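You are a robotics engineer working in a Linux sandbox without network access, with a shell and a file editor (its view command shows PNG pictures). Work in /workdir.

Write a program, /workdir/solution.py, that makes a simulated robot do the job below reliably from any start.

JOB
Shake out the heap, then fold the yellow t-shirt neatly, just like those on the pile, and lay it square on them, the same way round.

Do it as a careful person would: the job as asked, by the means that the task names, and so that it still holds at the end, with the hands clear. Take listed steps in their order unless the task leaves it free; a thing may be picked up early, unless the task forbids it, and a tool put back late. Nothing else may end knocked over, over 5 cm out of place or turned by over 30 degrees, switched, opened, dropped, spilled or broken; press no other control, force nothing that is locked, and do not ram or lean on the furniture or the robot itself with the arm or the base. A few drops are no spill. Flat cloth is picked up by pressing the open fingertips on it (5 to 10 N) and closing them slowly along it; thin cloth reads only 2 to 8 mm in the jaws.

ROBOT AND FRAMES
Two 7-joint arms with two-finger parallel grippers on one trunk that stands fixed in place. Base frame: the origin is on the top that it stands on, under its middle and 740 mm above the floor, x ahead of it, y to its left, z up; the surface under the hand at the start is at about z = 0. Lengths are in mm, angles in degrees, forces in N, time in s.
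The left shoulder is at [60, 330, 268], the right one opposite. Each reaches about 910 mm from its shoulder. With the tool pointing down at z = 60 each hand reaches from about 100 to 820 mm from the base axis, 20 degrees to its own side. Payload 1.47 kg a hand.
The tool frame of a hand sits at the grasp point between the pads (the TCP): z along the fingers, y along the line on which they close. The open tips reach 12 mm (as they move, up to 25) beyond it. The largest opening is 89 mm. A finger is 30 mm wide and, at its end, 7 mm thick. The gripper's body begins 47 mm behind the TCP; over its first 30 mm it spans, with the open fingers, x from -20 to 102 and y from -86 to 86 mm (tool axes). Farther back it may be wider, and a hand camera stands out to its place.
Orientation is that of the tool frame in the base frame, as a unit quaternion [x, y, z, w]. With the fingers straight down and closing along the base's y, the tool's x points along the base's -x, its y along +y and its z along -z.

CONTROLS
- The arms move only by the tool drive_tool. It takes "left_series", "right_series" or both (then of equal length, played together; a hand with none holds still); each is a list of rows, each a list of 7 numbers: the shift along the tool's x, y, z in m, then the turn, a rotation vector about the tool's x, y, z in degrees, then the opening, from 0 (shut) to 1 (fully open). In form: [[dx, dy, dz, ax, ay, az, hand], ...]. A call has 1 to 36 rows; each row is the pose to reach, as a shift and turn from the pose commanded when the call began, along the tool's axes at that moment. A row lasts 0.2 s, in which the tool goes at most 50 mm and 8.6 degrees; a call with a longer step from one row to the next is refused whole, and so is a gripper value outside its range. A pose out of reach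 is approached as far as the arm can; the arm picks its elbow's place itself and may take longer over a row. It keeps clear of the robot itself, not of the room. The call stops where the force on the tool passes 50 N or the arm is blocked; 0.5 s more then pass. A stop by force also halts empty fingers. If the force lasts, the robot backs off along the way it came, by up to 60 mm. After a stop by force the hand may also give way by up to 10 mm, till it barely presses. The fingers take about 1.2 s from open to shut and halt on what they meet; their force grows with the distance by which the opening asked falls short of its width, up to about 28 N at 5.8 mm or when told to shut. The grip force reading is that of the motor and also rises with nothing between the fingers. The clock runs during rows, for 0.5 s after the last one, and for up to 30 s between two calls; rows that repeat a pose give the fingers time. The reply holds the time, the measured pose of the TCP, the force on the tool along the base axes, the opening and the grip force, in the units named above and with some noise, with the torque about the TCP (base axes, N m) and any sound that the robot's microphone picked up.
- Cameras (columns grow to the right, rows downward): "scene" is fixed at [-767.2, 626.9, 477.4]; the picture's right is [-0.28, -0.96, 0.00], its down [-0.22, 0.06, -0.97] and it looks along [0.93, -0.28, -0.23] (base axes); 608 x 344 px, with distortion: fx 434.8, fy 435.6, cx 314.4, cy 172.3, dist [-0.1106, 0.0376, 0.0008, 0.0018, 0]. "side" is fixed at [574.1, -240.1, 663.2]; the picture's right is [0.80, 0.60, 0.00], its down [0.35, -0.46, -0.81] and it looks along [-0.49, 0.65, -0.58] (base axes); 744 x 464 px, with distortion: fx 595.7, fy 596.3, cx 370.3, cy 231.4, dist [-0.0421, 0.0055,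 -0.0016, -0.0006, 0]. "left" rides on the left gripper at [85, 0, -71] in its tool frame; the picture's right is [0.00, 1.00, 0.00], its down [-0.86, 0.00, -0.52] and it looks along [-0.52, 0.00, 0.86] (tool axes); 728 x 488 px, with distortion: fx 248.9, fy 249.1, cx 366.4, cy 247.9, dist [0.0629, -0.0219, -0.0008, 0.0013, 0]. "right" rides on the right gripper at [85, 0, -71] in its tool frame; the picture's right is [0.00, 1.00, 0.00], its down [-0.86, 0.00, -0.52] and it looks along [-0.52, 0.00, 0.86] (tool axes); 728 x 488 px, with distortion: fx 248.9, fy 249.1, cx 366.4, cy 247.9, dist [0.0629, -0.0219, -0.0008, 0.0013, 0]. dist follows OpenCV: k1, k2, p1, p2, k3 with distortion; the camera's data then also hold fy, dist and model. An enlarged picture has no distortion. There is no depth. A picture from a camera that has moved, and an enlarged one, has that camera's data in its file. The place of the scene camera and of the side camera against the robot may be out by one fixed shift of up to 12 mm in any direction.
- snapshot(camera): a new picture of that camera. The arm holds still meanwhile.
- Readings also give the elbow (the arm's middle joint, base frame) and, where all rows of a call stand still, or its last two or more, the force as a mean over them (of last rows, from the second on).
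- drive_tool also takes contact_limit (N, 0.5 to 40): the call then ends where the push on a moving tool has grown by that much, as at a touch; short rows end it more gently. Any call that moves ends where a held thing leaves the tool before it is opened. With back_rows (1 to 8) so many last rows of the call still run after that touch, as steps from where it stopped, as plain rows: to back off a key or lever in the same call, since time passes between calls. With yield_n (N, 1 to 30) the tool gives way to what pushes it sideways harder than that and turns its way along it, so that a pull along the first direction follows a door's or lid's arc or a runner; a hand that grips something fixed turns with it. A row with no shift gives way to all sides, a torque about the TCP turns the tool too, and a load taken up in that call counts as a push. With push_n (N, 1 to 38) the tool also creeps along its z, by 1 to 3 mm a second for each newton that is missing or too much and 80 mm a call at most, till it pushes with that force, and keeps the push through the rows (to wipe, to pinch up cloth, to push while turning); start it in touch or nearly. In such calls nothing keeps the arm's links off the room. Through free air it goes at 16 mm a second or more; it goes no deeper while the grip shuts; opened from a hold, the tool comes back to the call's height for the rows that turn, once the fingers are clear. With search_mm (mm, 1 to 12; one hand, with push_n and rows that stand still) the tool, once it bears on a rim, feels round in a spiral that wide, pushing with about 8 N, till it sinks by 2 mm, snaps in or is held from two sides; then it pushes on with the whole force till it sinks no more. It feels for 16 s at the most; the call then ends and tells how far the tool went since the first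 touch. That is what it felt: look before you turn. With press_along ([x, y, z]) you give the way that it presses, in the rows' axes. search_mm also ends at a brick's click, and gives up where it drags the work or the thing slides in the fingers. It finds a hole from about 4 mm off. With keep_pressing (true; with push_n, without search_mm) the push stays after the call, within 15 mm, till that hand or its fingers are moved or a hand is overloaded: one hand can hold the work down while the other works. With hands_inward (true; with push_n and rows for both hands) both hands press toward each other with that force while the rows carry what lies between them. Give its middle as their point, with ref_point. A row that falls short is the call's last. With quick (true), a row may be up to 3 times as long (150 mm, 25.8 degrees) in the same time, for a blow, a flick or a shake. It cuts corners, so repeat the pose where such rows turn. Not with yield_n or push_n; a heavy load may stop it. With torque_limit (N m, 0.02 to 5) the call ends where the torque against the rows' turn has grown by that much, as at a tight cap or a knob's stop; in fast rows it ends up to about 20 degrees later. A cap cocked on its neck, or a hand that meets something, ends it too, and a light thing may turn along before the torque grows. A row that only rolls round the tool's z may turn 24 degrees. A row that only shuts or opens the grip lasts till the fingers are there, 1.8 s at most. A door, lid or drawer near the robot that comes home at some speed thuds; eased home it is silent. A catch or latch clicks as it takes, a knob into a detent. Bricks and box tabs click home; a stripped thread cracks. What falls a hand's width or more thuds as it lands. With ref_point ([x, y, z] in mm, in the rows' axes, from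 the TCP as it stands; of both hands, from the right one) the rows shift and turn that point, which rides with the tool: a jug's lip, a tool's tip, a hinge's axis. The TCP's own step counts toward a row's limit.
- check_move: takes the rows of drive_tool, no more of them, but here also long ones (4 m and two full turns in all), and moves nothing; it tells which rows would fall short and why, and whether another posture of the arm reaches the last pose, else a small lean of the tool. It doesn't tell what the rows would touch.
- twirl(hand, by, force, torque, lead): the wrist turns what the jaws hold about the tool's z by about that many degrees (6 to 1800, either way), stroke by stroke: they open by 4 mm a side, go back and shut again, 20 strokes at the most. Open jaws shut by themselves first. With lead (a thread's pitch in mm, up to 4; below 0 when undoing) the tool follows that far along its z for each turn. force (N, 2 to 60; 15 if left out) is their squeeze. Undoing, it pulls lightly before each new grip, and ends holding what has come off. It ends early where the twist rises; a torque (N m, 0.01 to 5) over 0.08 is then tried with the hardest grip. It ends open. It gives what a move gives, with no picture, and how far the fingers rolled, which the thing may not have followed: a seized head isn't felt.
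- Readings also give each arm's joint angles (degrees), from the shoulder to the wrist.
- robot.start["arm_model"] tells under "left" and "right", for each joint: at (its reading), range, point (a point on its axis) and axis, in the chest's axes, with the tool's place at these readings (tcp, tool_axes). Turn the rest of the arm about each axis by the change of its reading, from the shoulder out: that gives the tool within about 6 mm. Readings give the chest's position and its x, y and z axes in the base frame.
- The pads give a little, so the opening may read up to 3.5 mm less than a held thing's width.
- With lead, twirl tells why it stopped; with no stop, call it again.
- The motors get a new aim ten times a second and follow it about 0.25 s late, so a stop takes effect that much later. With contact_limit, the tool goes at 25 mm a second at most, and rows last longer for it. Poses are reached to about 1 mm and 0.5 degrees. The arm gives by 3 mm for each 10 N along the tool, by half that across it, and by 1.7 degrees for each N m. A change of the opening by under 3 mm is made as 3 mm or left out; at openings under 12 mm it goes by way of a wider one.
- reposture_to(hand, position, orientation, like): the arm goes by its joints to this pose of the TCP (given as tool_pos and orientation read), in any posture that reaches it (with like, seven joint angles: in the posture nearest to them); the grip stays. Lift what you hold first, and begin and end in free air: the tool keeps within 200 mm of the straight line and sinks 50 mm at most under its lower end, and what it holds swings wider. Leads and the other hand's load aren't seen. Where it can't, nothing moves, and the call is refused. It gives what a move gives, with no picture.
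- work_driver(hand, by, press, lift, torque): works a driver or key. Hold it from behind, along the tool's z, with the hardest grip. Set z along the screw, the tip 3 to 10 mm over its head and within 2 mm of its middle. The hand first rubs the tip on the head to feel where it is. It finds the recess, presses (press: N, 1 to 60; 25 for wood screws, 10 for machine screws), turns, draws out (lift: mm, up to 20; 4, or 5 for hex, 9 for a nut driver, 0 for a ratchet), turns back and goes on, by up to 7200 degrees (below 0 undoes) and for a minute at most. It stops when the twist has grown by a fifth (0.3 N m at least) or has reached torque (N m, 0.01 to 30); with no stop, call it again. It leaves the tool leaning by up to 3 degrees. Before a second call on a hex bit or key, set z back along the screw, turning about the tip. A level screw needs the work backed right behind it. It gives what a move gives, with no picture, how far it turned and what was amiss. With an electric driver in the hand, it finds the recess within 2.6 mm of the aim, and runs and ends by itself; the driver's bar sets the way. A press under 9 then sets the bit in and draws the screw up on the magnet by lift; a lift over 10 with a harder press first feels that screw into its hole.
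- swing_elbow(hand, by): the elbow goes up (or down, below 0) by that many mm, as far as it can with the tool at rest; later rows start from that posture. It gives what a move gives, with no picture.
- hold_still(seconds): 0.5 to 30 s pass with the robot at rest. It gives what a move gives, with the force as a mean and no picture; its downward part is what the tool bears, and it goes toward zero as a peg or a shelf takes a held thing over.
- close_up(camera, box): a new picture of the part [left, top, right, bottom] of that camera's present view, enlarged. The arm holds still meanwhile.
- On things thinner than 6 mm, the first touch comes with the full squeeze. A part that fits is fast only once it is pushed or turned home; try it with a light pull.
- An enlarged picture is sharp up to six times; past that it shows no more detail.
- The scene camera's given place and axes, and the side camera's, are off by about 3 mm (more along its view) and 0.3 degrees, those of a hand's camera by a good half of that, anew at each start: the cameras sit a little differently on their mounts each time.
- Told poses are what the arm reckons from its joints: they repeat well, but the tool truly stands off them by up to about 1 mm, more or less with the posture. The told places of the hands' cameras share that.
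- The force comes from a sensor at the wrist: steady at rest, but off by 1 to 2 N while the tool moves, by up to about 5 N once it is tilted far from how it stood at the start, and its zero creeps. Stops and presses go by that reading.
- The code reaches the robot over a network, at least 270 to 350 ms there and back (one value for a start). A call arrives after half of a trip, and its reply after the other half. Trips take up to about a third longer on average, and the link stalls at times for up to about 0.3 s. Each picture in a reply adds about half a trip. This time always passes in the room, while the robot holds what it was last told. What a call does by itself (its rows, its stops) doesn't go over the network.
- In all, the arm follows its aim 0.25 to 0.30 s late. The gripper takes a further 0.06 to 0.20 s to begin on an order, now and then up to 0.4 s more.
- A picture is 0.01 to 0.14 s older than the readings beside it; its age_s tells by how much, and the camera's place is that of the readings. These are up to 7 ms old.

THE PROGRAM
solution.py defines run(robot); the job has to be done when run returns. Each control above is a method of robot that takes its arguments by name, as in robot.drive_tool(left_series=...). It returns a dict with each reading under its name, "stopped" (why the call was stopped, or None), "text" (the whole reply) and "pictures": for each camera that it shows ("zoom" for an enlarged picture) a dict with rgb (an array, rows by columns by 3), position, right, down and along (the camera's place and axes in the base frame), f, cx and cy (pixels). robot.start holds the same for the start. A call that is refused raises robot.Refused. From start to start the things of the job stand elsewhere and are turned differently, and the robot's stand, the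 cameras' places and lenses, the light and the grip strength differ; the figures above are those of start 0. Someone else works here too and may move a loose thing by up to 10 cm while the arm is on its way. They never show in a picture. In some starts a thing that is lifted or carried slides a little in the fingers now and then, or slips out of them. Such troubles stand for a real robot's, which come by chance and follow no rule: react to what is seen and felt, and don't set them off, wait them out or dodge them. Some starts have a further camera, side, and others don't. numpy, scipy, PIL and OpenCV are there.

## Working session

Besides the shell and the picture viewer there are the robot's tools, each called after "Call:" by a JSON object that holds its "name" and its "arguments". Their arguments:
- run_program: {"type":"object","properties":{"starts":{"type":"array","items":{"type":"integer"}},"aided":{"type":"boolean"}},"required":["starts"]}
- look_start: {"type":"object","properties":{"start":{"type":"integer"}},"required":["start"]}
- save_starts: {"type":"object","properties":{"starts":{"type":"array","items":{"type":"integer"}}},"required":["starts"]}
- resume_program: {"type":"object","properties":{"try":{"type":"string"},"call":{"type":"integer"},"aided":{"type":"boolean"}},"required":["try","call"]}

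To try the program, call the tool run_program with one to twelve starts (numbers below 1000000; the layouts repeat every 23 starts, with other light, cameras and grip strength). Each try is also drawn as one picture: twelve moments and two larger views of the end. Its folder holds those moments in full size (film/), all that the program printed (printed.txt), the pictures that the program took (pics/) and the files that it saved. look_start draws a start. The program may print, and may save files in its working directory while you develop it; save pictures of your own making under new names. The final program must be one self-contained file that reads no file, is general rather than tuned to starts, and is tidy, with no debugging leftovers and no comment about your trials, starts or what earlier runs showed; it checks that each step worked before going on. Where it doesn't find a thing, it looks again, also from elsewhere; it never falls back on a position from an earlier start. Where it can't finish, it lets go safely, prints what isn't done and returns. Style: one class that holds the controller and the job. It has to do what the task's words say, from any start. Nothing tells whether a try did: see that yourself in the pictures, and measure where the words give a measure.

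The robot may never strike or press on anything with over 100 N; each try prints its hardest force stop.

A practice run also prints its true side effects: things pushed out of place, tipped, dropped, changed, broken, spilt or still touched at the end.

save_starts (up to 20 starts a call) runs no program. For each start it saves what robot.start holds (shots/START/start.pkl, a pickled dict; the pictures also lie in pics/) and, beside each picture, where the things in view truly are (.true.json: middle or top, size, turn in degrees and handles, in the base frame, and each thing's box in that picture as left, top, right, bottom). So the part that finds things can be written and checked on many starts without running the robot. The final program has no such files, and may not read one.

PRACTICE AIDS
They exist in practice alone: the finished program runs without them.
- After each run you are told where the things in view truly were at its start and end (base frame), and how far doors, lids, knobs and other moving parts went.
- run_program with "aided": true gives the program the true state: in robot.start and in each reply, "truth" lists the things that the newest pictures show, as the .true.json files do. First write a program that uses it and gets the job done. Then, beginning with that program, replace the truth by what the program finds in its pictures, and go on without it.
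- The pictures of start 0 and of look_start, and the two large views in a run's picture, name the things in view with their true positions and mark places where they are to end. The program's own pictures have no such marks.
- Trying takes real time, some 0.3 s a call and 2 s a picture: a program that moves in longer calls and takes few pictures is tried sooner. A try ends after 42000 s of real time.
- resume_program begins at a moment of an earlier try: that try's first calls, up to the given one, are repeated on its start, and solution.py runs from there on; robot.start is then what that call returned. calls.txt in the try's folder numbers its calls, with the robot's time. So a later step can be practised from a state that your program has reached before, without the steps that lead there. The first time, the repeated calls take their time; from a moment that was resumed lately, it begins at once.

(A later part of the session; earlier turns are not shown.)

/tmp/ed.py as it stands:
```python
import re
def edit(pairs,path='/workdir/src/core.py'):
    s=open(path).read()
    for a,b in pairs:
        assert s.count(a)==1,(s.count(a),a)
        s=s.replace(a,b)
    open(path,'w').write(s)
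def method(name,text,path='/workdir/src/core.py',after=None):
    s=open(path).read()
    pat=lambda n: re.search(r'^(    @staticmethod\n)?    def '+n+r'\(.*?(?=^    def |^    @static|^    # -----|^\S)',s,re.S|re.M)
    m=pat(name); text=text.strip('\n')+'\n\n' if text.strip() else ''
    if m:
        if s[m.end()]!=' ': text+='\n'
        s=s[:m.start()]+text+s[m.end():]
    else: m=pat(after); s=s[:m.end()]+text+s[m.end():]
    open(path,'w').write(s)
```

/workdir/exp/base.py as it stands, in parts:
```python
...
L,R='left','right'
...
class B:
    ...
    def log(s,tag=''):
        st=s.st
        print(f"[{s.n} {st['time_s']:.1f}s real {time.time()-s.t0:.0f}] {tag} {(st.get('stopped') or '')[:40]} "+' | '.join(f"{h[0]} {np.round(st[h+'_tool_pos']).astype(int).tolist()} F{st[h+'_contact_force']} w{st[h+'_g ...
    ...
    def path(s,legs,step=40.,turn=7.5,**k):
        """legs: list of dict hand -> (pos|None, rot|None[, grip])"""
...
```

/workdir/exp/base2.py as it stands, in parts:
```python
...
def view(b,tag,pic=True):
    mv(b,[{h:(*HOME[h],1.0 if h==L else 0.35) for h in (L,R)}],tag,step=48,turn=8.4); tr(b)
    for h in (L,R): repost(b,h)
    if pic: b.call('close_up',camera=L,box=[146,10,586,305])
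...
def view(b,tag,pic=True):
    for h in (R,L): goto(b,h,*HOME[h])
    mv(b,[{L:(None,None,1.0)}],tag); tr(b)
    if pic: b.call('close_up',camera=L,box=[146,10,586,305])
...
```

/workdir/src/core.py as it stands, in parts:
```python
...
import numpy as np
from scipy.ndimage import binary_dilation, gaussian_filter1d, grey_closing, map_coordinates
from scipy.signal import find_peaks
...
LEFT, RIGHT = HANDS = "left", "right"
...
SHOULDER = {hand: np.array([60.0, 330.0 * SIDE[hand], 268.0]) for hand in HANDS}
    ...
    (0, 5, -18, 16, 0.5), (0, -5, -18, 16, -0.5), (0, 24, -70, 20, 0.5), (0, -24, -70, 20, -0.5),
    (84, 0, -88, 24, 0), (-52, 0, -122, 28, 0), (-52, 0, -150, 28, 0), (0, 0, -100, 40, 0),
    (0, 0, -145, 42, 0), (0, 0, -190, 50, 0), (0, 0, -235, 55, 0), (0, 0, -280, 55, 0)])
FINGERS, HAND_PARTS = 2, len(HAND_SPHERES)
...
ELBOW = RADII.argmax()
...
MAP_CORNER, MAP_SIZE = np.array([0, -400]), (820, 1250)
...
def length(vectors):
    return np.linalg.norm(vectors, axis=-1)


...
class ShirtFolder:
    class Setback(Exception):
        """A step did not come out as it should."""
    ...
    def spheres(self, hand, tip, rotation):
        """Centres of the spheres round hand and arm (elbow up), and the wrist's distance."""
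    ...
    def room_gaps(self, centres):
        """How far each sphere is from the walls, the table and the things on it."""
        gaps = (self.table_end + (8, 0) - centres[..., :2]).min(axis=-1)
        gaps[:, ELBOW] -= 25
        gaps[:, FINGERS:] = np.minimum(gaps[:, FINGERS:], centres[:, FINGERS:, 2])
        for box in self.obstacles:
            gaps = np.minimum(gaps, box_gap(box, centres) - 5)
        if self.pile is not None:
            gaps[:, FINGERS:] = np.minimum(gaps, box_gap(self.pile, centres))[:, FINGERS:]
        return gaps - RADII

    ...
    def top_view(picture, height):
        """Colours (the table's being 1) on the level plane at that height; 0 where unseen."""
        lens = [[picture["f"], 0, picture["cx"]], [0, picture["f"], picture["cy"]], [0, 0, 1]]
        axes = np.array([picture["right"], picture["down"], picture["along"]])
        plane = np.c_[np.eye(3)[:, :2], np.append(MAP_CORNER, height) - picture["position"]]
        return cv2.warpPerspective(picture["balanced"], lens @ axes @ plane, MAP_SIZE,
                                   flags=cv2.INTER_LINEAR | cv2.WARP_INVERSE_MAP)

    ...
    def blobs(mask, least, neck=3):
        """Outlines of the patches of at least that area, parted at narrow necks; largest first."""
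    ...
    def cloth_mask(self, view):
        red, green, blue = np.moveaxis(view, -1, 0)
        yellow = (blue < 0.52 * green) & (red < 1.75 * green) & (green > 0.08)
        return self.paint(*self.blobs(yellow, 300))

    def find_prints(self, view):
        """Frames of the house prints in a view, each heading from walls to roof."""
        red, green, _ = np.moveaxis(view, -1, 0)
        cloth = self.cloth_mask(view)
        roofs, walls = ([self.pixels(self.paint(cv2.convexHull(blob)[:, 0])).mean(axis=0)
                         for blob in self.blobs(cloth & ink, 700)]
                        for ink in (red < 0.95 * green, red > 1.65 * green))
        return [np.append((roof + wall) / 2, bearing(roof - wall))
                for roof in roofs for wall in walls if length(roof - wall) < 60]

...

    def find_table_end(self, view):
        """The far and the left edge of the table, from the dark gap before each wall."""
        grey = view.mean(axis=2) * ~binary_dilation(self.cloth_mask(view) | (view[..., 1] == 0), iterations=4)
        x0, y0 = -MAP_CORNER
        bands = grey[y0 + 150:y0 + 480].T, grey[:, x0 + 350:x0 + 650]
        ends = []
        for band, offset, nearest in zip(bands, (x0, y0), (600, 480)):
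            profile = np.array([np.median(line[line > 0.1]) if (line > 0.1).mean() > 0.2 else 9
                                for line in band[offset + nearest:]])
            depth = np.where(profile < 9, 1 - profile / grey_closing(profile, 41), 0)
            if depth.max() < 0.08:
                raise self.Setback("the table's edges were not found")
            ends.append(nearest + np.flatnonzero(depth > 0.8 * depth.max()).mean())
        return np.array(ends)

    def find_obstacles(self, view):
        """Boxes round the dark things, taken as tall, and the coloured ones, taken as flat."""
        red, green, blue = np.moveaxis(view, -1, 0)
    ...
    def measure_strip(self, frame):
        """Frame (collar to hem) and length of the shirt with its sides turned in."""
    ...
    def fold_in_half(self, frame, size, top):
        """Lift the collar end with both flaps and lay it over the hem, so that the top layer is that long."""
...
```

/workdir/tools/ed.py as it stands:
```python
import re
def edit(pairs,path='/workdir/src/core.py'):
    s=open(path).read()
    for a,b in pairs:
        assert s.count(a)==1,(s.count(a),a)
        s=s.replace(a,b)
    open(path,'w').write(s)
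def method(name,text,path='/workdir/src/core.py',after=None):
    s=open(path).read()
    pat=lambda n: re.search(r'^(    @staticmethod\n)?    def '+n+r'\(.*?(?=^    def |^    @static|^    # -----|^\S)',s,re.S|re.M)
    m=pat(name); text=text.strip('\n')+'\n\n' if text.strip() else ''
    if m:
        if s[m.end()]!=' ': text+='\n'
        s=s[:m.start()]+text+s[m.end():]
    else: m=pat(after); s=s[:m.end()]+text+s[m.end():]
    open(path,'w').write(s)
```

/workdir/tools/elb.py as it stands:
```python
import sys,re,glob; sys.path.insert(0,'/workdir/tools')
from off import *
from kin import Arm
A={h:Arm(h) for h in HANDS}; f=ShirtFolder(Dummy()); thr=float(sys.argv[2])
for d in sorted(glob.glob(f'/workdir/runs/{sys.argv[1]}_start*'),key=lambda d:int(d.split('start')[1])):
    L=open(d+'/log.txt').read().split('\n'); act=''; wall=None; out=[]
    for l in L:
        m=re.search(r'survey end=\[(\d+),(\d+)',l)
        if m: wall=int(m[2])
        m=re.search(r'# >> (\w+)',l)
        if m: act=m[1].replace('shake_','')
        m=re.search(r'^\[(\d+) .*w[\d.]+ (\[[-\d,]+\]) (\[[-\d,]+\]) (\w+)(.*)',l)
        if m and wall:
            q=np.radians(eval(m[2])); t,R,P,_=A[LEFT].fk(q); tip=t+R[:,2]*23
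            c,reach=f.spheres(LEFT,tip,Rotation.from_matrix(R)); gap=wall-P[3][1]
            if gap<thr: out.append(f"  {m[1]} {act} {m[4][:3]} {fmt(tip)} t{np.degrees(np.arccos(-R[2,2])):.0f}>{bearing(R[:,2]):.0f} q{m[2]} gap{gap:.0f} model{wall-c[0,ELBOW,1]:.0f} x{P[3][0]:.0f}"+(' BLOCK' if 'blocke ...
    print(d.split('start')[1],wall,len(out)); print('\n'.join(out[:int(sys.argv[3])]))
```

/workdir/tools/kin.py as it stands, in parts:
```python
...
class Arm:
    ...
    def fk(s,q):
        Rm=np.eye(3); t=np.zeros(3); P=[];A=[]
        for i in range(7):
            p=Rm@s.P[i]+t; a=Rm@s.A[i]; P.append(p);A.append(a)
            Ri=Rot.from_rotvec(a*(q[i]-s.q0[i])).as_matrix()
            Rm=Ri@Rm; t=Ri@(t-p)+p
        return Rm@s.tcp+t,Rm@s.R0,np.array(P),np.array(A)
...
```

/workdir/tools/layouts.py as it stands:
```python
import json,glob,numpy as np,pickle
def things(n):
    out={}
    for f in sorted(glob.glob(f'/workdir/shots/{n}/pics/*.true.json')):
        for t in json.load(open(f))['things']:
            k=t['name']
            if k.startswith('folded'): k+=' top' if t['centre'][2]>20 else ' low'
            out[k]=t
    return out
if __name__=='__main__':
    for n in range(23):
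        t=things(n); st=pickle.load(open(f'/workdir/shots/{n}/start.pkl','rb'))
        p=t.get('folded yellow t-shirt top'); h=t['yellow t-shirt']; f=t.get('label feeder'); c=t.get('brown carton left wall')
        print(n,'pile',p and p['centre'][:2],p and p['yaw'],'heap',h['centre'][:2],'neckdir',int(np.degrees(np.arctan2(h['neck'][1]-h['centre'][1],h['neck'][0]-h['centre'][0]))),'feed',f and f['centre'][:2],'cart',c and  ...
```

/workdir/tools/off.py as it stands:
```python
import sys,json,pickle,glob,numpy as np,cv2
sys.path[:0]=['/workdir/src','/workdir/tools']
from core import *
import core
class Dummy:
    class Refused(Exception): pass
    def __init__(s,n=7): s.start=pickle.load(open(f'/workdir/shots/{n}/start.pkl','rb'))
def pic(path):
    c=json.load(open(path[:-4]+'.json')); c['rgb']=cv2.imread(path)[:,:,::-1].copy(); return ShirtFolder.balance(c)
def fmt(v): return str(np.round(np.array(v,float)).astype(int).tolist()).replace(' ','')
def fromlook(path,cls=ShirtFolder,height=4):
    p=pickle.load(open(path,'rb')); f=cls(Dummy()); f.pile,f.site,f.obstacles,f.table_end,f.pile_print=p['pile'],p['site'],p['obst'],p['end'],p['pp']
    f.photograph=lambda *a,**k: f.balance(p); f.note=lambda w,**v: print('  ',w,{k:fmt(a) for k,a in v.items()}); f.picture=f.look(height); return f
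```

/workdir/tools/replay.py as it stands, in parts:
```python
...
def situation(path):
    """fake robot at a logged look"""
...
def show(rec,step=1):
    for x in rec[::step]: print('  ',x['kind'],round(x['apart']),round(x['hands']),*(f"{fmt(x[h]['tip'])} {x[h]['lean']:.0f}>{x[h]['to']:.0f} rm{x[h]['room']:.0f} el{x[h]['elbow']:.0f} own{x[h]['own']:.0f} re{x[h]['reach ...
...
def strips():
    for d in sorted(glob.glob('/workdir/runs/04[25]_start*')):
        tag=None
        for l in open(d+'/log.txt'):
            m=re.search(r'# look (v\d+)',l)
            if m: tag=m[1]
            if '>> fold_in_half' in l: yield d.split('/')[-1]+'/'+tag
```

View /workdir/viz/a.jpg

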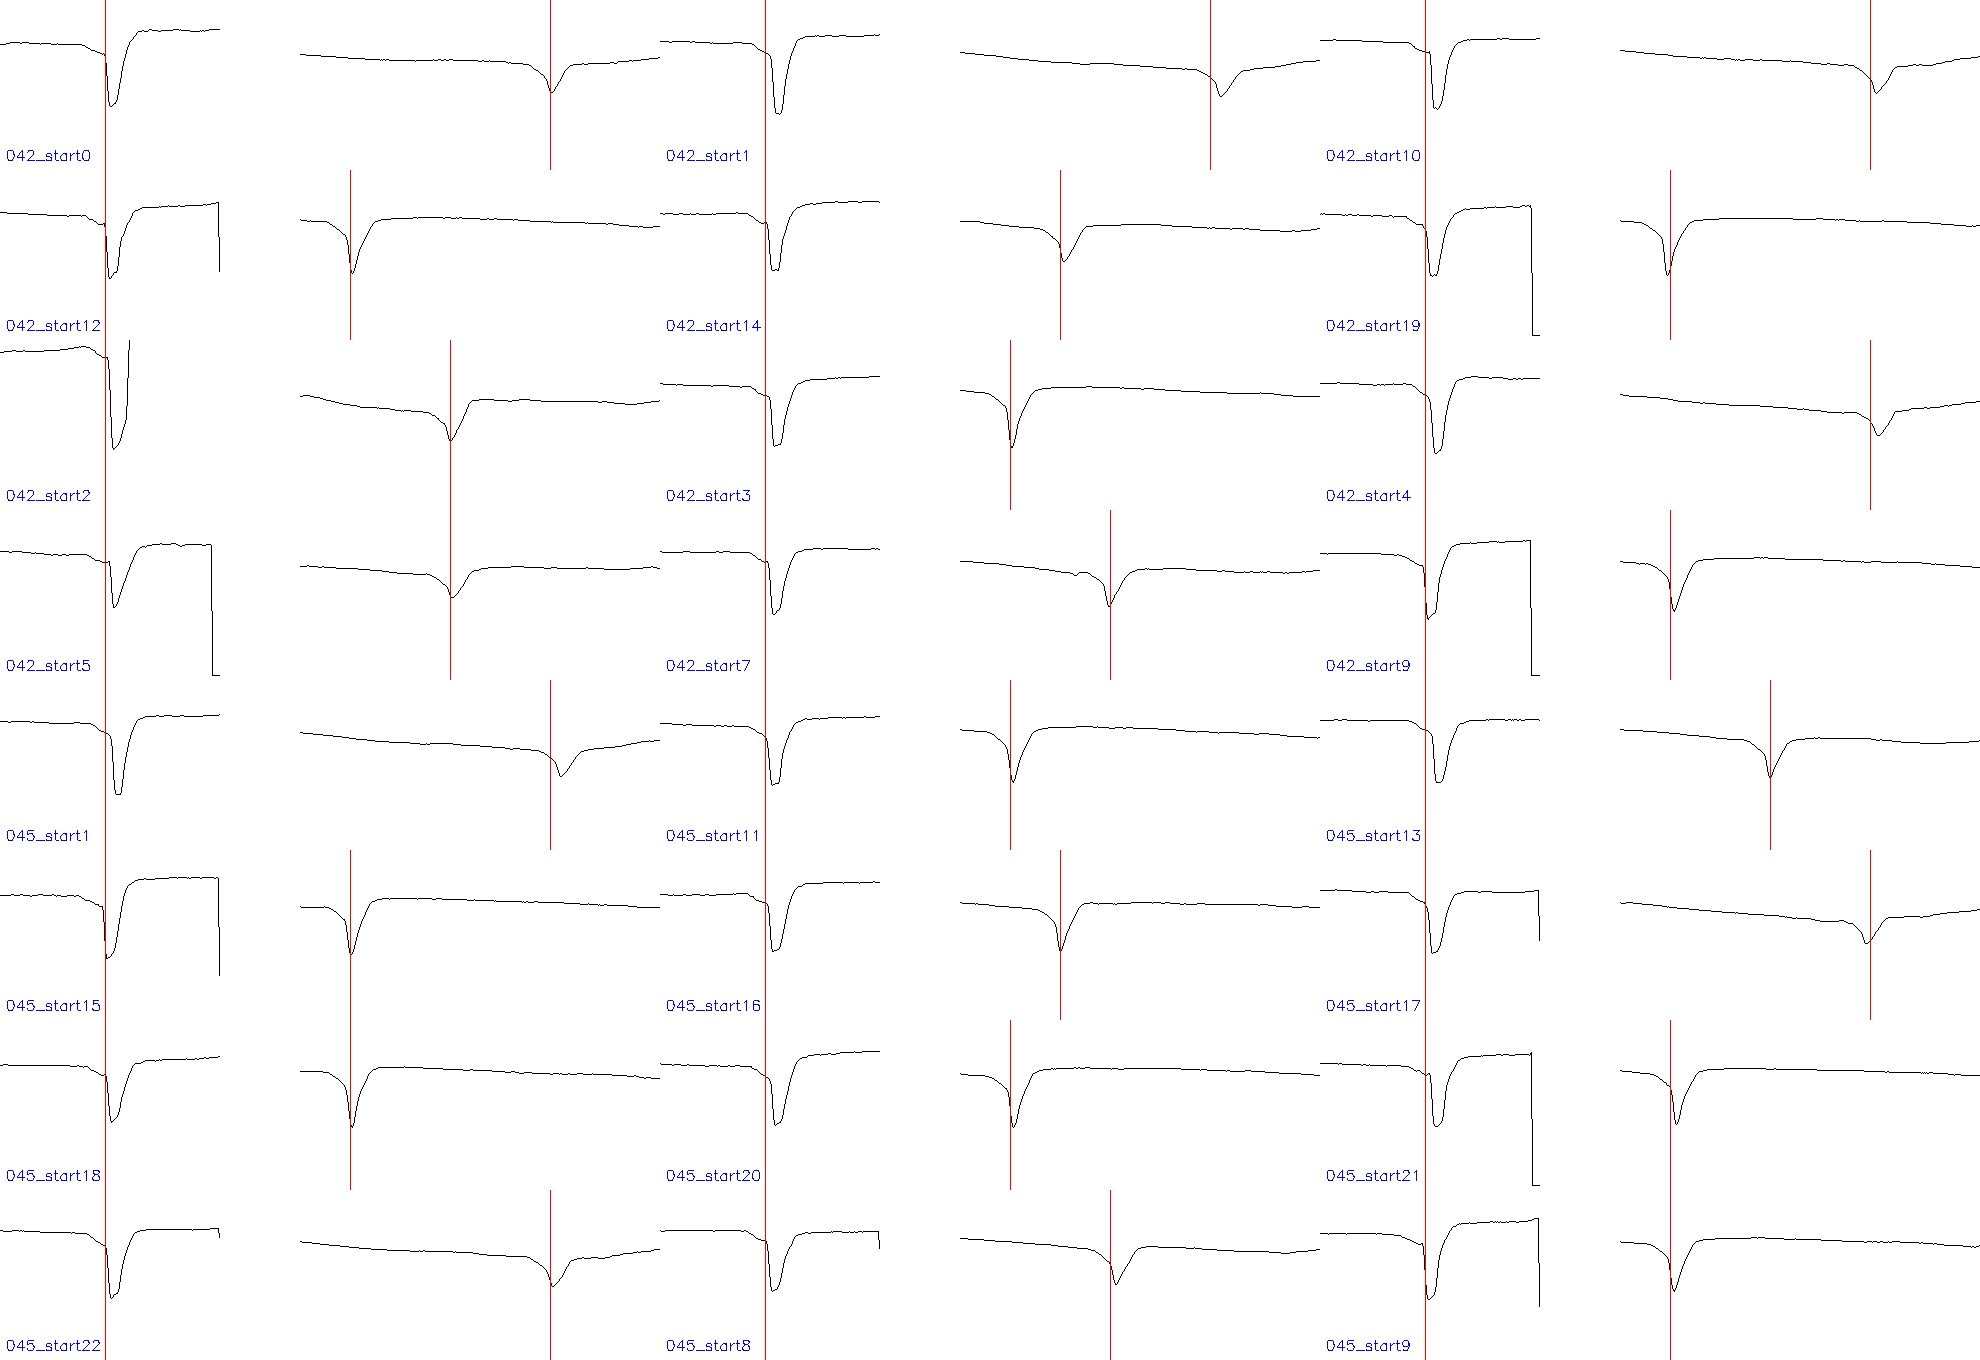

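```bash
cd /workdir; cat > /tmp/e.py <<'E'
import sys; sys.path.insert(0,'/workdir/tools')
from ed import *
method('find_table_end','''
    def find_table_end(self, view):
        """The far and the left end of the table, from the dark gap before each wall."""
        hidden = binary_dilation(self.cloth_mask(view) | (view[..., 1] == 0), iterations=7)
        grey = view.mean(axis=2) * ~hidden
        x0, y0 = -MAP_CORNER
        ends = []
        for lines, nearest in ((grey[y0 + 150:y0 + 480, x0 + 600:].T, 600),
                               (grey[y0 + 460:, x0 + 350:x0 + 650], 460)):
            seen = np.flatnonzero((lines > 0).mean(axis=1) > 0.2)
            profile = np.array([np.median(line[line > 0]) for line in lines[seen]])
            troughs, shape = find_peaks(-profile, prominence=0.1, width=1, rel_height=0.2)
            if not len(troughs):
                raise self.Setback("the table's edges were not found")
            ends.append(nearest + seen[round((shape["left_ips"][0] + shape["right_ips"][0]) / 2)])
        return np.array(ends, float)
''')
edit([("gaussian_filter1d, grey_closing, map","gaussian_filter1d, map"),
("(84, 0, -88, 24, 0)","(84, 0, -88, 28, 0)"),
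("self.table_end + (8, 0) - centres","self.table_end + (4, 0) - centres"),
("""for blob in self.blobs(cloth & ink, 700)]
                        for ink in (red < 0.95 * green, red > 1.65 * green))""","""for blob in self.blobs(cloth & ink, 500)]
                        for ink in (red < green, red > 1.56 * green))"""),
])
E
python3 /tmp/e.py; cat > /tmp/p.py <<'E'
import sys; sys.path.insert(0,'/workdir/tools')
from off import *
from layouts import things
f=ShirtFolder(Dummy())
for d in sorted(glob.glob('/workdir/runs/04[25]_start*')):
    n=int(d.split('start')[1]); p=pic(sorted(glob.glob(d+'/pics/*zoom*.png'))[0]); view=f.top_view(p,0)
    t=things(n)['label feeder']['centre']; f.table_end=f.find_table_end(view)
    print(n,f.table_end,fmt(f.table_end-t[:2]),len(f.find_obstacles(view)),end=' ; ')
E
python3 /tmp/p.py; python3 tools/elb.py 045 142 14
```

```text
0 [713. 732.] [192,642] 3 ; 1 [718. 742.] [197,652] 3 ; 10 [717. 738.] [196,648] 3 ; 12 [712. 533.] [191,643] 3 ; 14 [715. 585.] [194,645] 3 ; 19 [714. 528.] [193,638] 3 ; 2 [717. 631.] [196,641] 3 ; 3 [717. 532.] [196,642] 3 ; 4 [718. 739.] [197,649] 3 ; 5 [715. 633.] [194,643] 3 ; 7 [716. 630.] [195,640] 3 ; 9 [711. 535.] [190,645] 3 ; 1 [718. 743.] [197,653] 3 ; 11 [715. 533.] [194,643] 3 ; 13 [720. 630.] [199,640] 3 ; 15 [710. 531.] [189,641] 3 ; 16 [716. 581.] [195,641] 3 ; 17 [715. 728.] [194,638] 3 ; 18 [714. 532.] [193,642] 3 ; 20 [718. 534.] [197,644] 3 ; 21 [718. 537.] [197,647] 3 ; 22 [714. 735.] [193,645] 3 ; 8 [715. 637.] [194,647] 3 ; 9 [711. 534.] [190,644] 3 ; 1 742 0

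8 636 0

9 534 37
  68 by_pair dri [205,235,142] t14>-137 q[20,-59,-4,170,9,76,119] gap124 model147 x-149
  69 by_pair dri [205,235,142] t14>-137 q[20,-59,-4,170,9,76,119] gap124 model147 x-149
  70 by_pair rep [205,235,142] t14>-137 q[20,-59,-4,170,9,76,119] gap124 model147 x-149
  74 by_pair rep [273,184,187] t11>-157 q[30,-36,-3,151,7,72,120] gap137 model147 x-51
  75 by_pair rep [273,184,187] t11>-157 q[30,-36,-3,151,7,72,120] gap137 model147 x-51
  76 by_pair dri [202,231,98] t19>-177 q[28,-38,-5,167,6,68,117] gap135 model151 x-61
  79 by_pair dri [194,238,140] t14>-157 q[22,-57,-2,169,8,78,114] gap121 model133 x-141 BLOCK
  80 set_down dri [196,237,142] t13>-154 q[22,-58,-2,169,8,78,114] gap120 model132 x-144
  81 set_down dri [196,237,142] t13>-154 q[22,-58,-2,169,8,78,114] gap120 model132 x-144
  82 set_down dri [196,237,142] t13>-154 q[22,-58,-2,169,8,78,114] gap120 model132 x-144
  83 set_down rep [194,238,140] t14>-157 q[22,-57,-2,169,8,78,114] gap121 model133 x-141
  84 set_down dri [202,238,147] t14>-147 q[21,-57,-4,168,8,78,98] gap123 model145 x-141 BLOCK
  85 set_down dri [202,237,148] t15>-145 q[21,-57,-5,168,8,78,98] gap122 model149 x-141
  86 set_down dri [202,237,148] t15>-145 q[21,-57,-5,168,8,78,98] gap122 model149 x-141
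11 534 12
  157 by_pair dri [199,194,141] t24>-179 q[34,-33,-5,157,10,77,82] gap135 model149 x-33
  158 by_pair dri [199,194,141] t24>-179 q[34,-33,-5,157,10,77,82] gap135 model149 x-33
  159 by_pair rep [199,194,141] t24>-179 q[34,-33,-5,157,10,77,82] gap135 model149 x-33
  240 by_pair dri [253,260,142] t5>-85 q[22,-60,-7,171,-2,67,73] gap113 model148 x-149
  241 by_pair dri [251,260,138] t4>-97 q[22,-59,-7,171,-2,67,73] gap114 model148 x-146
  242 by_pair rep [251,260,138] t4>-97 q[22,-59,-7,171,-2,67,73] gap114 model148 x-146
  243 by_pair dri [305,240,191] t1>-115 q[24,-43,-4,155,-2,68,77] gap135 model151 x-86
  310 by_pair dri [201,175,140] t24>180 q[43,-30,-10,155,9,75,131] gap128 model151 x-8
  311 by_pair dri [201,175,140] t24>180 q[43,-30,-10,155,9,75,131] gap128 model151 x-8
  312 by_pair rep [201,175,140] t24>180 q[43,-30,-10,155,9,75,131] gap128 model151 x-8
  358 fold_in_half dri [180,128,199] t34>-164 q[46,-30,-13,148,20,84,114] gap122 model152 x-2
  367 fold_in_half dri [354,169,193] t0>-46 q[44,-27,-14,144,-7,62,119] gap134 model165 x6
13 630 3
  303 fold_side dri [630,182,22] t45>-76 q[-48,54,55,114,9,24,-4] gap139 model287 x262
  304 fold_side dri [630,182,22] t45>-76 q[-48,54,55,114,9,24,-4] gap139 model287 x262
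  305 fold_side dri [625,205,66] t45>-76 q[-54,48,59,116,11,29,-3] gap136 model280 x235
15 532 4
  70 by_pair dri [222,241,74] t14>-179 q[28,-36,-7,170,2,59,82] gap135 model156 x-52
  71 by_pair dri [217,243,142] t14>-135 q[23,-57,-10,169,4,74,78] gap109 model159 x-137
  72 by_pair dri [214,241,139] t14>-140 q[24,-56,-10,169,4,74,78] gap107 model156 x-132
  73 by_pair rep [214,241,139] t14>-140 q[24,-56,-10,169,4,74,78] gap107 model156 x-132
16 580 3
  166 fold_side dri [631,118,21] t47>-70 q[-43,57,57,118,4,10,1] gap104 model268 x281
  167 fold_side dri [631,118,21] t47>-70 q[-43,57,57,118,4,10,1] gap104 model268 x281
  168 fold_side dri [627,137,68] t45>-76 q[-47,50,60,116,6,23,4] gap104 model257 x258
17 728 0

18 532 47
  39 by_pair dri [183,210,128] t22>-153 q[26,-48,-6,168,13,75,119] gap117 model144 x-102 BLOCK
  40 set_down dri [183,210,128] t22>-153 q[26,-48,-6,168,13,75,119] gap117 model144 x-102
  41 set_down dri [186,209,156] t20>-133 q[20,-60,-3,169,16,80,117] gap122 model141 x-153 BLOCK
  42 set_down dri [186,209,156] t20>-133 q[20,-60,-3,169,16,80,117] gap122 model141 x-153
  43 set_down dri [181,209,226] t21>-105 q[19,-75,-5,164,16,90,120] gap110 model151 x-193
  44 set_down dri [185,209,225] t21>-105 q[19,-74,-5,164,16,89,120] gap111 model152 x-191
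  45 set_down rep [185,209,225] t21>-105 q[19,-74,-5,164,16,89,120] gap111 model152 x-191
  116 by_pair dri [230,248,143] t11>-153 q[20,-51,-4,166,5,73,118] gap132 model152 x-122
  117 by_pair dri [230,248,143] t11>-153 q[20,-51,-4,166,5,73,118] gap132 model152 x-122
  118 by_pair rep [230,248,143] t11>-153 q[20,-51,-4,166,5,73,118] gap132 model152 x-122
  135 by_pair dri [257,262,141] t6>-85 q[18,-59,-5,171,1,66,117] gap128 model155 x-152
  136 by_pair dri [257,262,141] t6>-85 q[18,-59,-5,171,1,66,117] gap128 model155 x-152
  137 by_pair rep [257,262,141] t6>-85 q[18,-59,-5,171,1,66,117] gap128 model155 x-152
  141 by_pair rep [289,207,191] t7>-140 q[27,-40,-4,153,4,70,127] gap131 model147 x-70
20 534 5
  146 fold_side dri [622,98,19] t45>-70 q[-28,45,47,116,47,13,10] gap129 model233 x283
  147 fold_side dri [622,98,19] t45>-70 q[-28,45,47,116,47,13,10] gap129 model233 x283
  148 fold_side dri [616,121,64] t45>-69 q[-33,36,49,120,48,18,12] gap128 model222 x249
  199 stack rep [350,184,190] t15>-73 q[26,-37,-7,155,10,53,32] gap139 model168 x-58
  200 stack rep [350,184,190] t15>-73 q[26,-37,-7,155,10,53,32] gap139 model168 x-58
21 536 19
  52 by_pair dri [253,259,143] t5>-84 q[20,-60,-5,171,0,67,119] gap124 model150 x-152
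  53 by_pair dri [253,259,143] t5>-84 q[20,-60,-5,171,0,67,119] gap124 model150 x-152
  54 by_pair rep [253,259,143] t5>-84 q[20,-60,-5,171,0,67,119] gap124 model150 x-152
  101 by_hem dri [267,188,476] t11>-170 q[45,-26,-11,94,3,119,93] gap141 model170 x9
  102 by_hem dri [270,192,476] t11>-169 q[44,-26,-11,94,3,119,93] gap142 model171 x8
  126 by_pair dri [188,225,142] t21>-134 q[22,-60,-10,171,10,78,117] gap112 model165 x-148
  127 by_pair dri [188,225,142] t21>-134 q[22,-60,-10,171,10,78,117] gap112 model165 x-148
  128 by_pair rep [188,225,142] t21>-134 q[22,-60,-10,171,10,78,117] gap112 model165 x-148
  145 by_pair dri [255,258,141] t6>-86 q[19,-59,-5,171,1,66,118] gap129 model155 x-150
  146 by_pair dri [253,259,137] t5>-96 q[19,-58,-5,171,1,66,118] gap130 model155 x-147
  147 by_pair rep [253,259,137] t5>-96 q[19,-58,-5,171,1,66,118] gap130 model155 x-147
  177 by_pair dri [197,234,140] t15>-137 q[22,-61,-6,171,8,77,119] gap114 model148 x-152
  178 by_pair dri [197,234,140] t15>-137 q[22,-61,-6,171,8,77,119] gap114 model148 x-152
  179 by_pair rep [197,234,140] t15>-137 q[22,-61,-6,171,8,77,119] gap114 model148 x-152
22 734 0
```

```bash
cd /workdir; cat > /tmp/p.py <<'E'
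import sys,re,glob; sys.path.insert(0,'/workdir/tools')
from off import *
from kin import Arm
A=Arm(LEFT); f=ShirtFolder(Dummy()); rec=[]
for d in sorted(glob.glob('/workdir/runs/04[245]_start*')):
    act=''; wall=None
    for l in open(d+'/log.txt'):
        m=re.search(r'survey end=\[(\d+),(\d+)',l)
        if m: wall=int(m[2])
        m=re.search(r'# >> (\w+)',l)
        if m: act=m[1]
        m=re.search(r'^\[(\d+) .*w[\d.]+ (\[[-\d,]+\]) (\[[-\d,]+\]) (\w+)(.*)',l)
        if m and wall:
            q=np.radians(eval(m[2])); t,R,P,AX=A.fk(q); tip=t+R[:,2]*23
            c,reach=f.spheres(LEFT,tip,Rotation.from_matrix(R)); e=c[0,ELBOW]-SHOULDER[LEFT]; w=c[0,HAND_PARTS]-SHOULDER[LEFT]
            n=np.array([-w[1],w[0],0])/length(w[:2]); real=P[3]-SHOULDER[LEFT]
            rec.append((*e,*real,*w,R[:,2]@n,(real-e)@n,length(np.cross(e,w))/length(w),wall,'blocked' in m[5],m[4]=='repos',*np.degrees(q)))
pickle.dump(np.array(rec),open('/tmp/elb.pkl','wb'))
X=np.array(rec); im=np.full((600,1500,3),255,np.uint8)
side=X[:,9]; 
for k,(x,y) in enumerate(((side*350,X[:,10]),(side*X[:,11],X[:,4]-X[:,1]),((X[:,0]*X[:,6]+X[:,1]*X[:,7])/length(X[:,6:8]),X[:,4]-X[:,1]))):
    cv2.line(im,(k*500,300),(k*500+499,300),(180,)*3); cv2.line(im,(k*500+250,0),(k*500+250,599),(180,)*3)
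    for j in range(-250,251,50): cv2.line(im,(k*500+246,300+int(j*1.2)),(k*500+254,300+int(j*1.2)),(0,0,0)); cv2.line(im,(k*500+250+int(j*.9),296),(k*500+250+int(j*.9),304),(0,0,0))
    for a,b,r,bl in zip(x,y,X[:,14],X[:,13]): cv2.circle(im,(int(k*500+250+a*.9),int(300-b*1.2)),5 if bl else 1,(0,0,255) if bl else (0,160,0) if r else (255,0,0),-1)
cv2.imwrite('/workdir/viz/a.jpg',im)
E
python3 /tmp/p.py
```

```text
(no output)
```

View /workdir/viz/a.jpg

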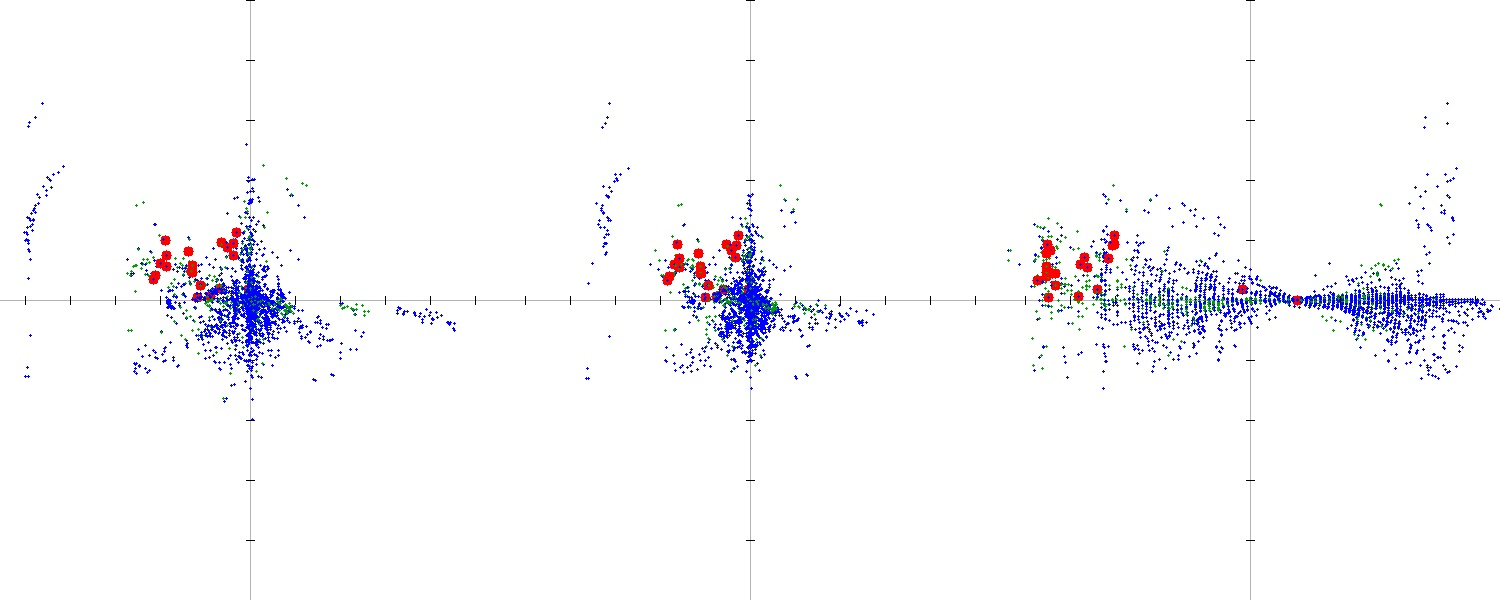

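```bash
cd /workdir; cat > /tmp/p.py <<'E'
from replay import *
S=list(strips()); print(S)
for s in S:
    if not s.startswith(('045_start8','045_start17','045_start11')): continue
    f,rec=situation(s); f.guard=lambda rows:None
    strip,size=f.measure_strip(f.site); print(s,fmt(strip),size)
    f.fold_in_half(strip,size,224); k=[i for i,x in enumerate(rec) if x['kind']=='push'][-1]; show(rec[k:k+26])
E
cd tools; python3 /tmp/p.py 2>&1 | cut -c1-150 || true; PYTHONPATH=/workdir/tools python3 /tmp/p.py | cut -c1-150
```

```text
Traceback (most recent call last):
  File "/tmp/p.py", line 1, in <module>
    from replay import *
ModuleNotFoundError: No module named 'replay'Traceback (most recent call last):
  File "/tmp/p.py", line 1, in <module>
    from replay import *
  File "/workdir/tools/replay.py", line 2, in <module>
    from fake import *
  File "/workdir/tools/fake.py", line 2, in <module>
    from off import *
  File "/workdir/tools/off.py", line 1, in <module>
    import sys,json,pickle,glob,numpy as np,cv2
ModuleNotFoundError: No module named 'cv2'
```

```bash
cd /workdir; sed -i '1i import sys; sys.path.insert(0,"/workdir/tools")' /tmp/p.py; python3 /tmp/p.py | cut -c1-400
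```

```text
['042_start0/v18', '042_start2/v11', '042_start3/v10', '042_start4/v11', '042_start7/v12', '042_start9/v09', '045_start1/v08', '045_start11/v22', '045_start13/v22', '045_start16/v13', '045_start16/v22', '045_start17/v19', '045_start20/v12', '045_start21/v19', '045_start22/v13', '045_start8/v17']
045_start11/v22 [177,49,14] 424.3329324774915
   push 5 5 [213,139,9] 8>79 rm58 el52 own111 re196 [256,-15,10] 7>104 rm58 el443 own219 re273
   row 14 14 [210,139,26] 4>140 rm74 el27 own112 re190 [252,-15,26] 7>117 rm75 el446 own224 re277
   row 23 23 [206,138,43] 9>-163 rm77 el13 own110 re189 [249,-16,43] 8>129 rm91 el448 own230 re283
   row 33 33 [203,137,60] 15>-149 rm79 el10 own108 re191 [246,-17,60] 9>139 rm107 el450 own237 re289
   row 33 33 [197,136,87] 20>-155 rm101 el9 own106 re213 [240,-18,87] 10>147 rm129 el451 own241 re297
   row 33 33 [191,134,113] 25>-159 rm123 el11 own106 re236 [234,-20,113] 11>154 rm147 el451 own238 re308
   row 34 34 [186,133,140] 30>-162 rm144 el14 own109 re259 [228,-21,140] 12>159 rm166 el450 own238 re320
   row 35 35 [182,132,160] 31>-163 rm162 el11 own112 re272 [225,-22,160] 12>159 rm182 el448 own234 re327
   row 36 36 [179,131,180] 33>-164 rm180 el10 own108 re285 [222,-23,180] 12>159 rm199 el447 own229 re335
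   row 37 37 [176,130,200] 34>-165 rm198 el9 own105 re299 [219,-24,200] 12>159 rm216 el445 own226 re344
   row 35 35 [202,137,195] 31>-162 rm195 el14 own121 re302 [242,-18,195] 14>164 rm194 el450 own250 re365
   row 34 34 [228,143,190] 27>-158 rm191 el20 own137 re305 [266,-12,190] 17>169 rm174 el451 own274 re389
   row 35 35 [255,149,185] 24>-153 rm187 el26 own155 re307 [289,-6,185] 19>172 rm156 el449 own299 re413
   row 37 37 [281,156,180] 21>-147 rm183 el31 own173 re309 [313,-1,180] 21>174 rm139 el443 own321 re439
   row 37 37 [300,160,169] 23>-149 rm169 el45 own194 re324 [332,4,169] 23>176 rm122 el431 own332 re460
   row 37 37 [318,165,159] 26>-151 rm156 el56 own215 re341 [351,8,159] 26>178 rm106 el417 own343 re481
   row 37 37 [337,169,148] 28>-152 rm143 el64 own233 re360 [369,13,148] 28>179 rm93 el397 own354 re504
   row 36 36 [355,174,130] 30>-153 rm122 el71 own250 re376 [388,17,130] 30>-180 rm72 el370 own367 re523
   row 36 36 [373,178,112] 32>-154 rm103 el75 own266 re395 [406,22,112] 32>-179 rm52 el340 own381 re544
   row 36 36 [392,183,94] 34>-154 rm88 el78 own283 re415 [424,26,94] 34>-178 rm32 el307 own394 re566
   row 24 24 [407,186,72] 37>-156 rm73 el80 own301 re440 [439,30,72] 33>-168 rm21 el275 own407 re590
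   row 12 12 [423,190,50] 41>-156 rm62 el81 own321 re466 [455,34,50] 33>-158 rm14 el236 own420 re614
   row 12 12 [426,191,41] 41>-157 rm52 el81 own323 re471 [458,34,41] 31>-155 rm12 el245 own426 re607
   row 13 13 [428,191,33] 42>-157 rm42 el81 own325 re477 [461,35,33] 28>-153 rm10 el253 own431 re600
   row 15 15 [431,192,24] 43>-157 rm33 el81 own328 re482 [464,36,24] 26>-150 rm8 el259 own436 re593
   row 15 15 [431,192,24] 43>-157 rm33 el81 own320 re482 [464,36,24] 26>-150 rm8 el259 own425 re593
045_start17/v19 [219,198,24] 412.6552907681276
   push 1 1 [248,286,14] 34>94 rm52 el274 own98 re208 [291,151,15] 35>131 rm11 el373 own326 re418
   row 1 1 [246,285,21] 27>100 rm63 el246 own99 re195 [289,150,22] 30>132 rm28 el381 own328 re420
   row -6 -6 [245,285,29] 21>110 rm72 el230 own101 re187 [288,149,30] 26>133 rm39 el388 own332 re423
   row -5 -5 [243,284,37] 16>127 rm81 el225 own102 re184 [286,149,37] 22>134 rm43 el394 own337 re428
   row 2 2 [242,283,45] 13>155 rm88 el230 own103 re184 [285,148,45] 17>137 rm50 el398 own343 re434
   row 12 12 [240,283,52] 14>-175 rm94 el241 own101 re188 [283,147,52] 13>141 rm60 el401 own349 re442
   row 20 20 [239,282,60] 19>-153 rm99 el254 own99 re196 [282,147,60] 9>149 rm72 el403 own357 re451
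   row 18 18 [233,280,87] 16>-146 rm125 el252 own86 re187 [276,144,87] 10>157 rm90 el410 own362 re457
   row 18 18 [228,277,113] 14>-135 rm148 el251 own78 re183 [271,142,113] 11>164 rm111 el416 own365 re464
   row 20 20 [222,275,140] 12>-121 rm172 el250 own74 re185 [265,139,140] 12>169 rm133 el421 own369 re473
   row 20 20 [219,273,160] 12>-121 rm191 el248 own70 re199 [262,138,160] 12>169 rm151 el426 own370 re477
   row 20 20 [216,272,180] 12>-121 rm210 el245 own64 re214 [259,137,180] 12>169 rm169 el430 own371 re481
   row 20 20 [213,271,200] 12>-121 rm229 el243 own60 re230 [256,135,200] 12>169 rm188 el433 own371 re487
   row 19 19 [230,278,197] 14>-125 rm221 el257 own76 re240 [277,145,197] 14>173 rm174 el421 own385 re509
   row 18 18 [246,285,193] 15>-129 rm214 el265 own92 re252 [298,154,193] 15>176 rm161 el406 own399 re531
   row 18 18 [263,292,190] 17>-131 rm208 el270 own109 re266 [319,163,190] 17>179 rm150 el388 own413 re555
   row 18 18 [279,300,187] 18>-134 rm202 el272 own127 re281 [340,172,187] 18>-179 rm139 el366 own426 re578
   row 19 19 [296,307,183] 20>-135 rm196 el271 own145 re298 [361,181,183] 20>-177 rm128 el339 own437 re603
   row 20 20 [312,314,180] 21>-137 rm190 el268 own163 re316 [383,191,180] 21>-176 rm121 el301 own447 re628
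   row 27 27 [330,322,169] 23>-139 rm177 el263 own185 re334 [400,198,169] 22>174 rm110 el296 own460 re627
   row 36 36 [348,330,159] 26>-141 rm163 el257 own207 re354 [418,206,159] 23>164 rm97 el290 own473 re627
   row 45 45 [365,337,148] 28>-142 rm149 el249 own229 re376 [436,214,148] 25>155 rm84 el281 own482 re628
   row 50 50 [382,345,130] 30>-143 rm128 el241 own247 re394 [453,221,130] 23>146 rm67 el282 own485 re623
   row 55 55 [400,352,112] 32>-144 rm107 el232 own266 re415 [470,229,112] 23>136 rm50 el280 own485 re618
   row 62 62 [417,360,94] 34>-144 rm86 el224 own286 re437 [487,236,94] 22>126 rm33 el276 own484 re614
   row 57 57 [431,366,72] 37>-146 rm60 el213 own306 re463 [502,243,72] 16>114 rm26 el263 own487 re618
045_start8/v17 [219,157,13] 438.50278806620344
   push 0 0 [257,230,14] 29>77 rm54 el181 own117 re210 [274,107,14] 32>122 rm17 el400 own274 re355
   row -7 -7 [256,230,22] 22>82 rm66 el152 own118 re199 [272,106,21] 28>122 rm31 el407 own276 re356
   row -11 -11 [254,230,29] 16>90 rm76 el134 own119 re191 [271,106,29] 25>122 rm45 el413 own279 re358
   row -9 -9 [252,229,37] 11>109 rm84 el125 own120 re186 [269,106,37] 22>122 rm59 el418 own283 re361
   row -1 -1 [251,229,45] 8>149 rm91 el125 own122 re186 [268,105,45] 19>121 rm73 el423 own288 re366
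   row 8 8 [249,229,52] 10>-169 rm96 el132 own122 re189 [266,105,52] 16>121 rm86 el426 own293 re371
   row 16 16 [247,228,60] 15>-149 rm89 el143 own119 re195 [264,104,60] 12>121 rm95 el429 own299 re378
   row 15 15 [242,227,87] 14>-144 rm112 el131 own110 re193 [258,103,87] 13>128 rm110 el436 own305 re383
   row 14 14 [236,225,113] 13>-139 rm136 el119 own103 re195 [253,102,113] 14>134 rm128 el441 own312 re391
   row 14 14 [230,224,140] 12>-132 rm161 el108 own101 re201 [247,100,140] 15>140 rm148 el444 own319 re400
   row 14 14 [227,223,160] 12>-132 rm180 el104 own97 re214 [243,100,160] 15>140 rm165 el446 own321 re405
   row 14 14 [223,223,180] 12>-132 rm199 el101 own92 re228 [240,99,180] 15>140 rm182 el448 own323 re410
   row 14 14 [220,222,200] 12>-132 rm218 el98 own89 re242 [237,98,200] 15>140 rm200 el449 own326 re417
   row 13 13 [240,226,196] 14>-137 rm211 el118 own105 re255 [261,104,196] 16>145 rm180 el445 own340 re437
   row 13 13 [259,231,192] 16>-140 rm204 el133 own123 re270 [284,109,192] 18>150 rm163 el439 own355 re459
   row 12 12 [278,235,188] 17>-143 rm197 el144 own141 re287 [308,115,188] 19>154 rm147 el427 own371 re481
   row 13 13 [298,240,184] 19>-146 rm190 el153 own160 re306 [332,120,184] 21>158 rm135 el413 own385 re505
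   row 13 13 [317,244,180] 21>-148 rm182 el158 own180 re326 [356,125,180] 22>161 rm126 el396 own399 re530
   row 13 13 [336,248,169] 23>-150 rm170 el162 own201 re344 [375,130,169] 24>164 rm113 el377 own411 re550
   row 13 13 [355,253,159] 26>-151 rm160 el164 own222 re365 [393,134,159] 26>166 rm99 el353 own423 re572
   row 13 13 [373,257,148] 28>-153 rm153 el165 own244 re386 [412,138,148] 28>168 rm86 el318 own435 re594
   row 15 15 [392,261,130] 30>-154 rm144 el165 own261 re405 [430,143,130] 29>166 rm67 el295 own448 re603
   row 18 18 [410,265,112] 32>-154 rm124 el163 own280 re425 [449,147,112] 30>164 rm47 el270 own461 re613
   row 21 21 [428,270,94] 34>-155 rm98 el162 own300 re447 [467,151,94] 30>162 rm28 el241 own473 re624
   row 15 15 [444,273,72] 37>-156 rm69 el159 own320 re474 [482,154,72] 23>164 rm22 el237 own481 re624
   row 15 15 [459,277,50] 41>-157 rm40 el155 own341 re502 [498,158,50] 16>170 rm17 el233 own486 re624
```

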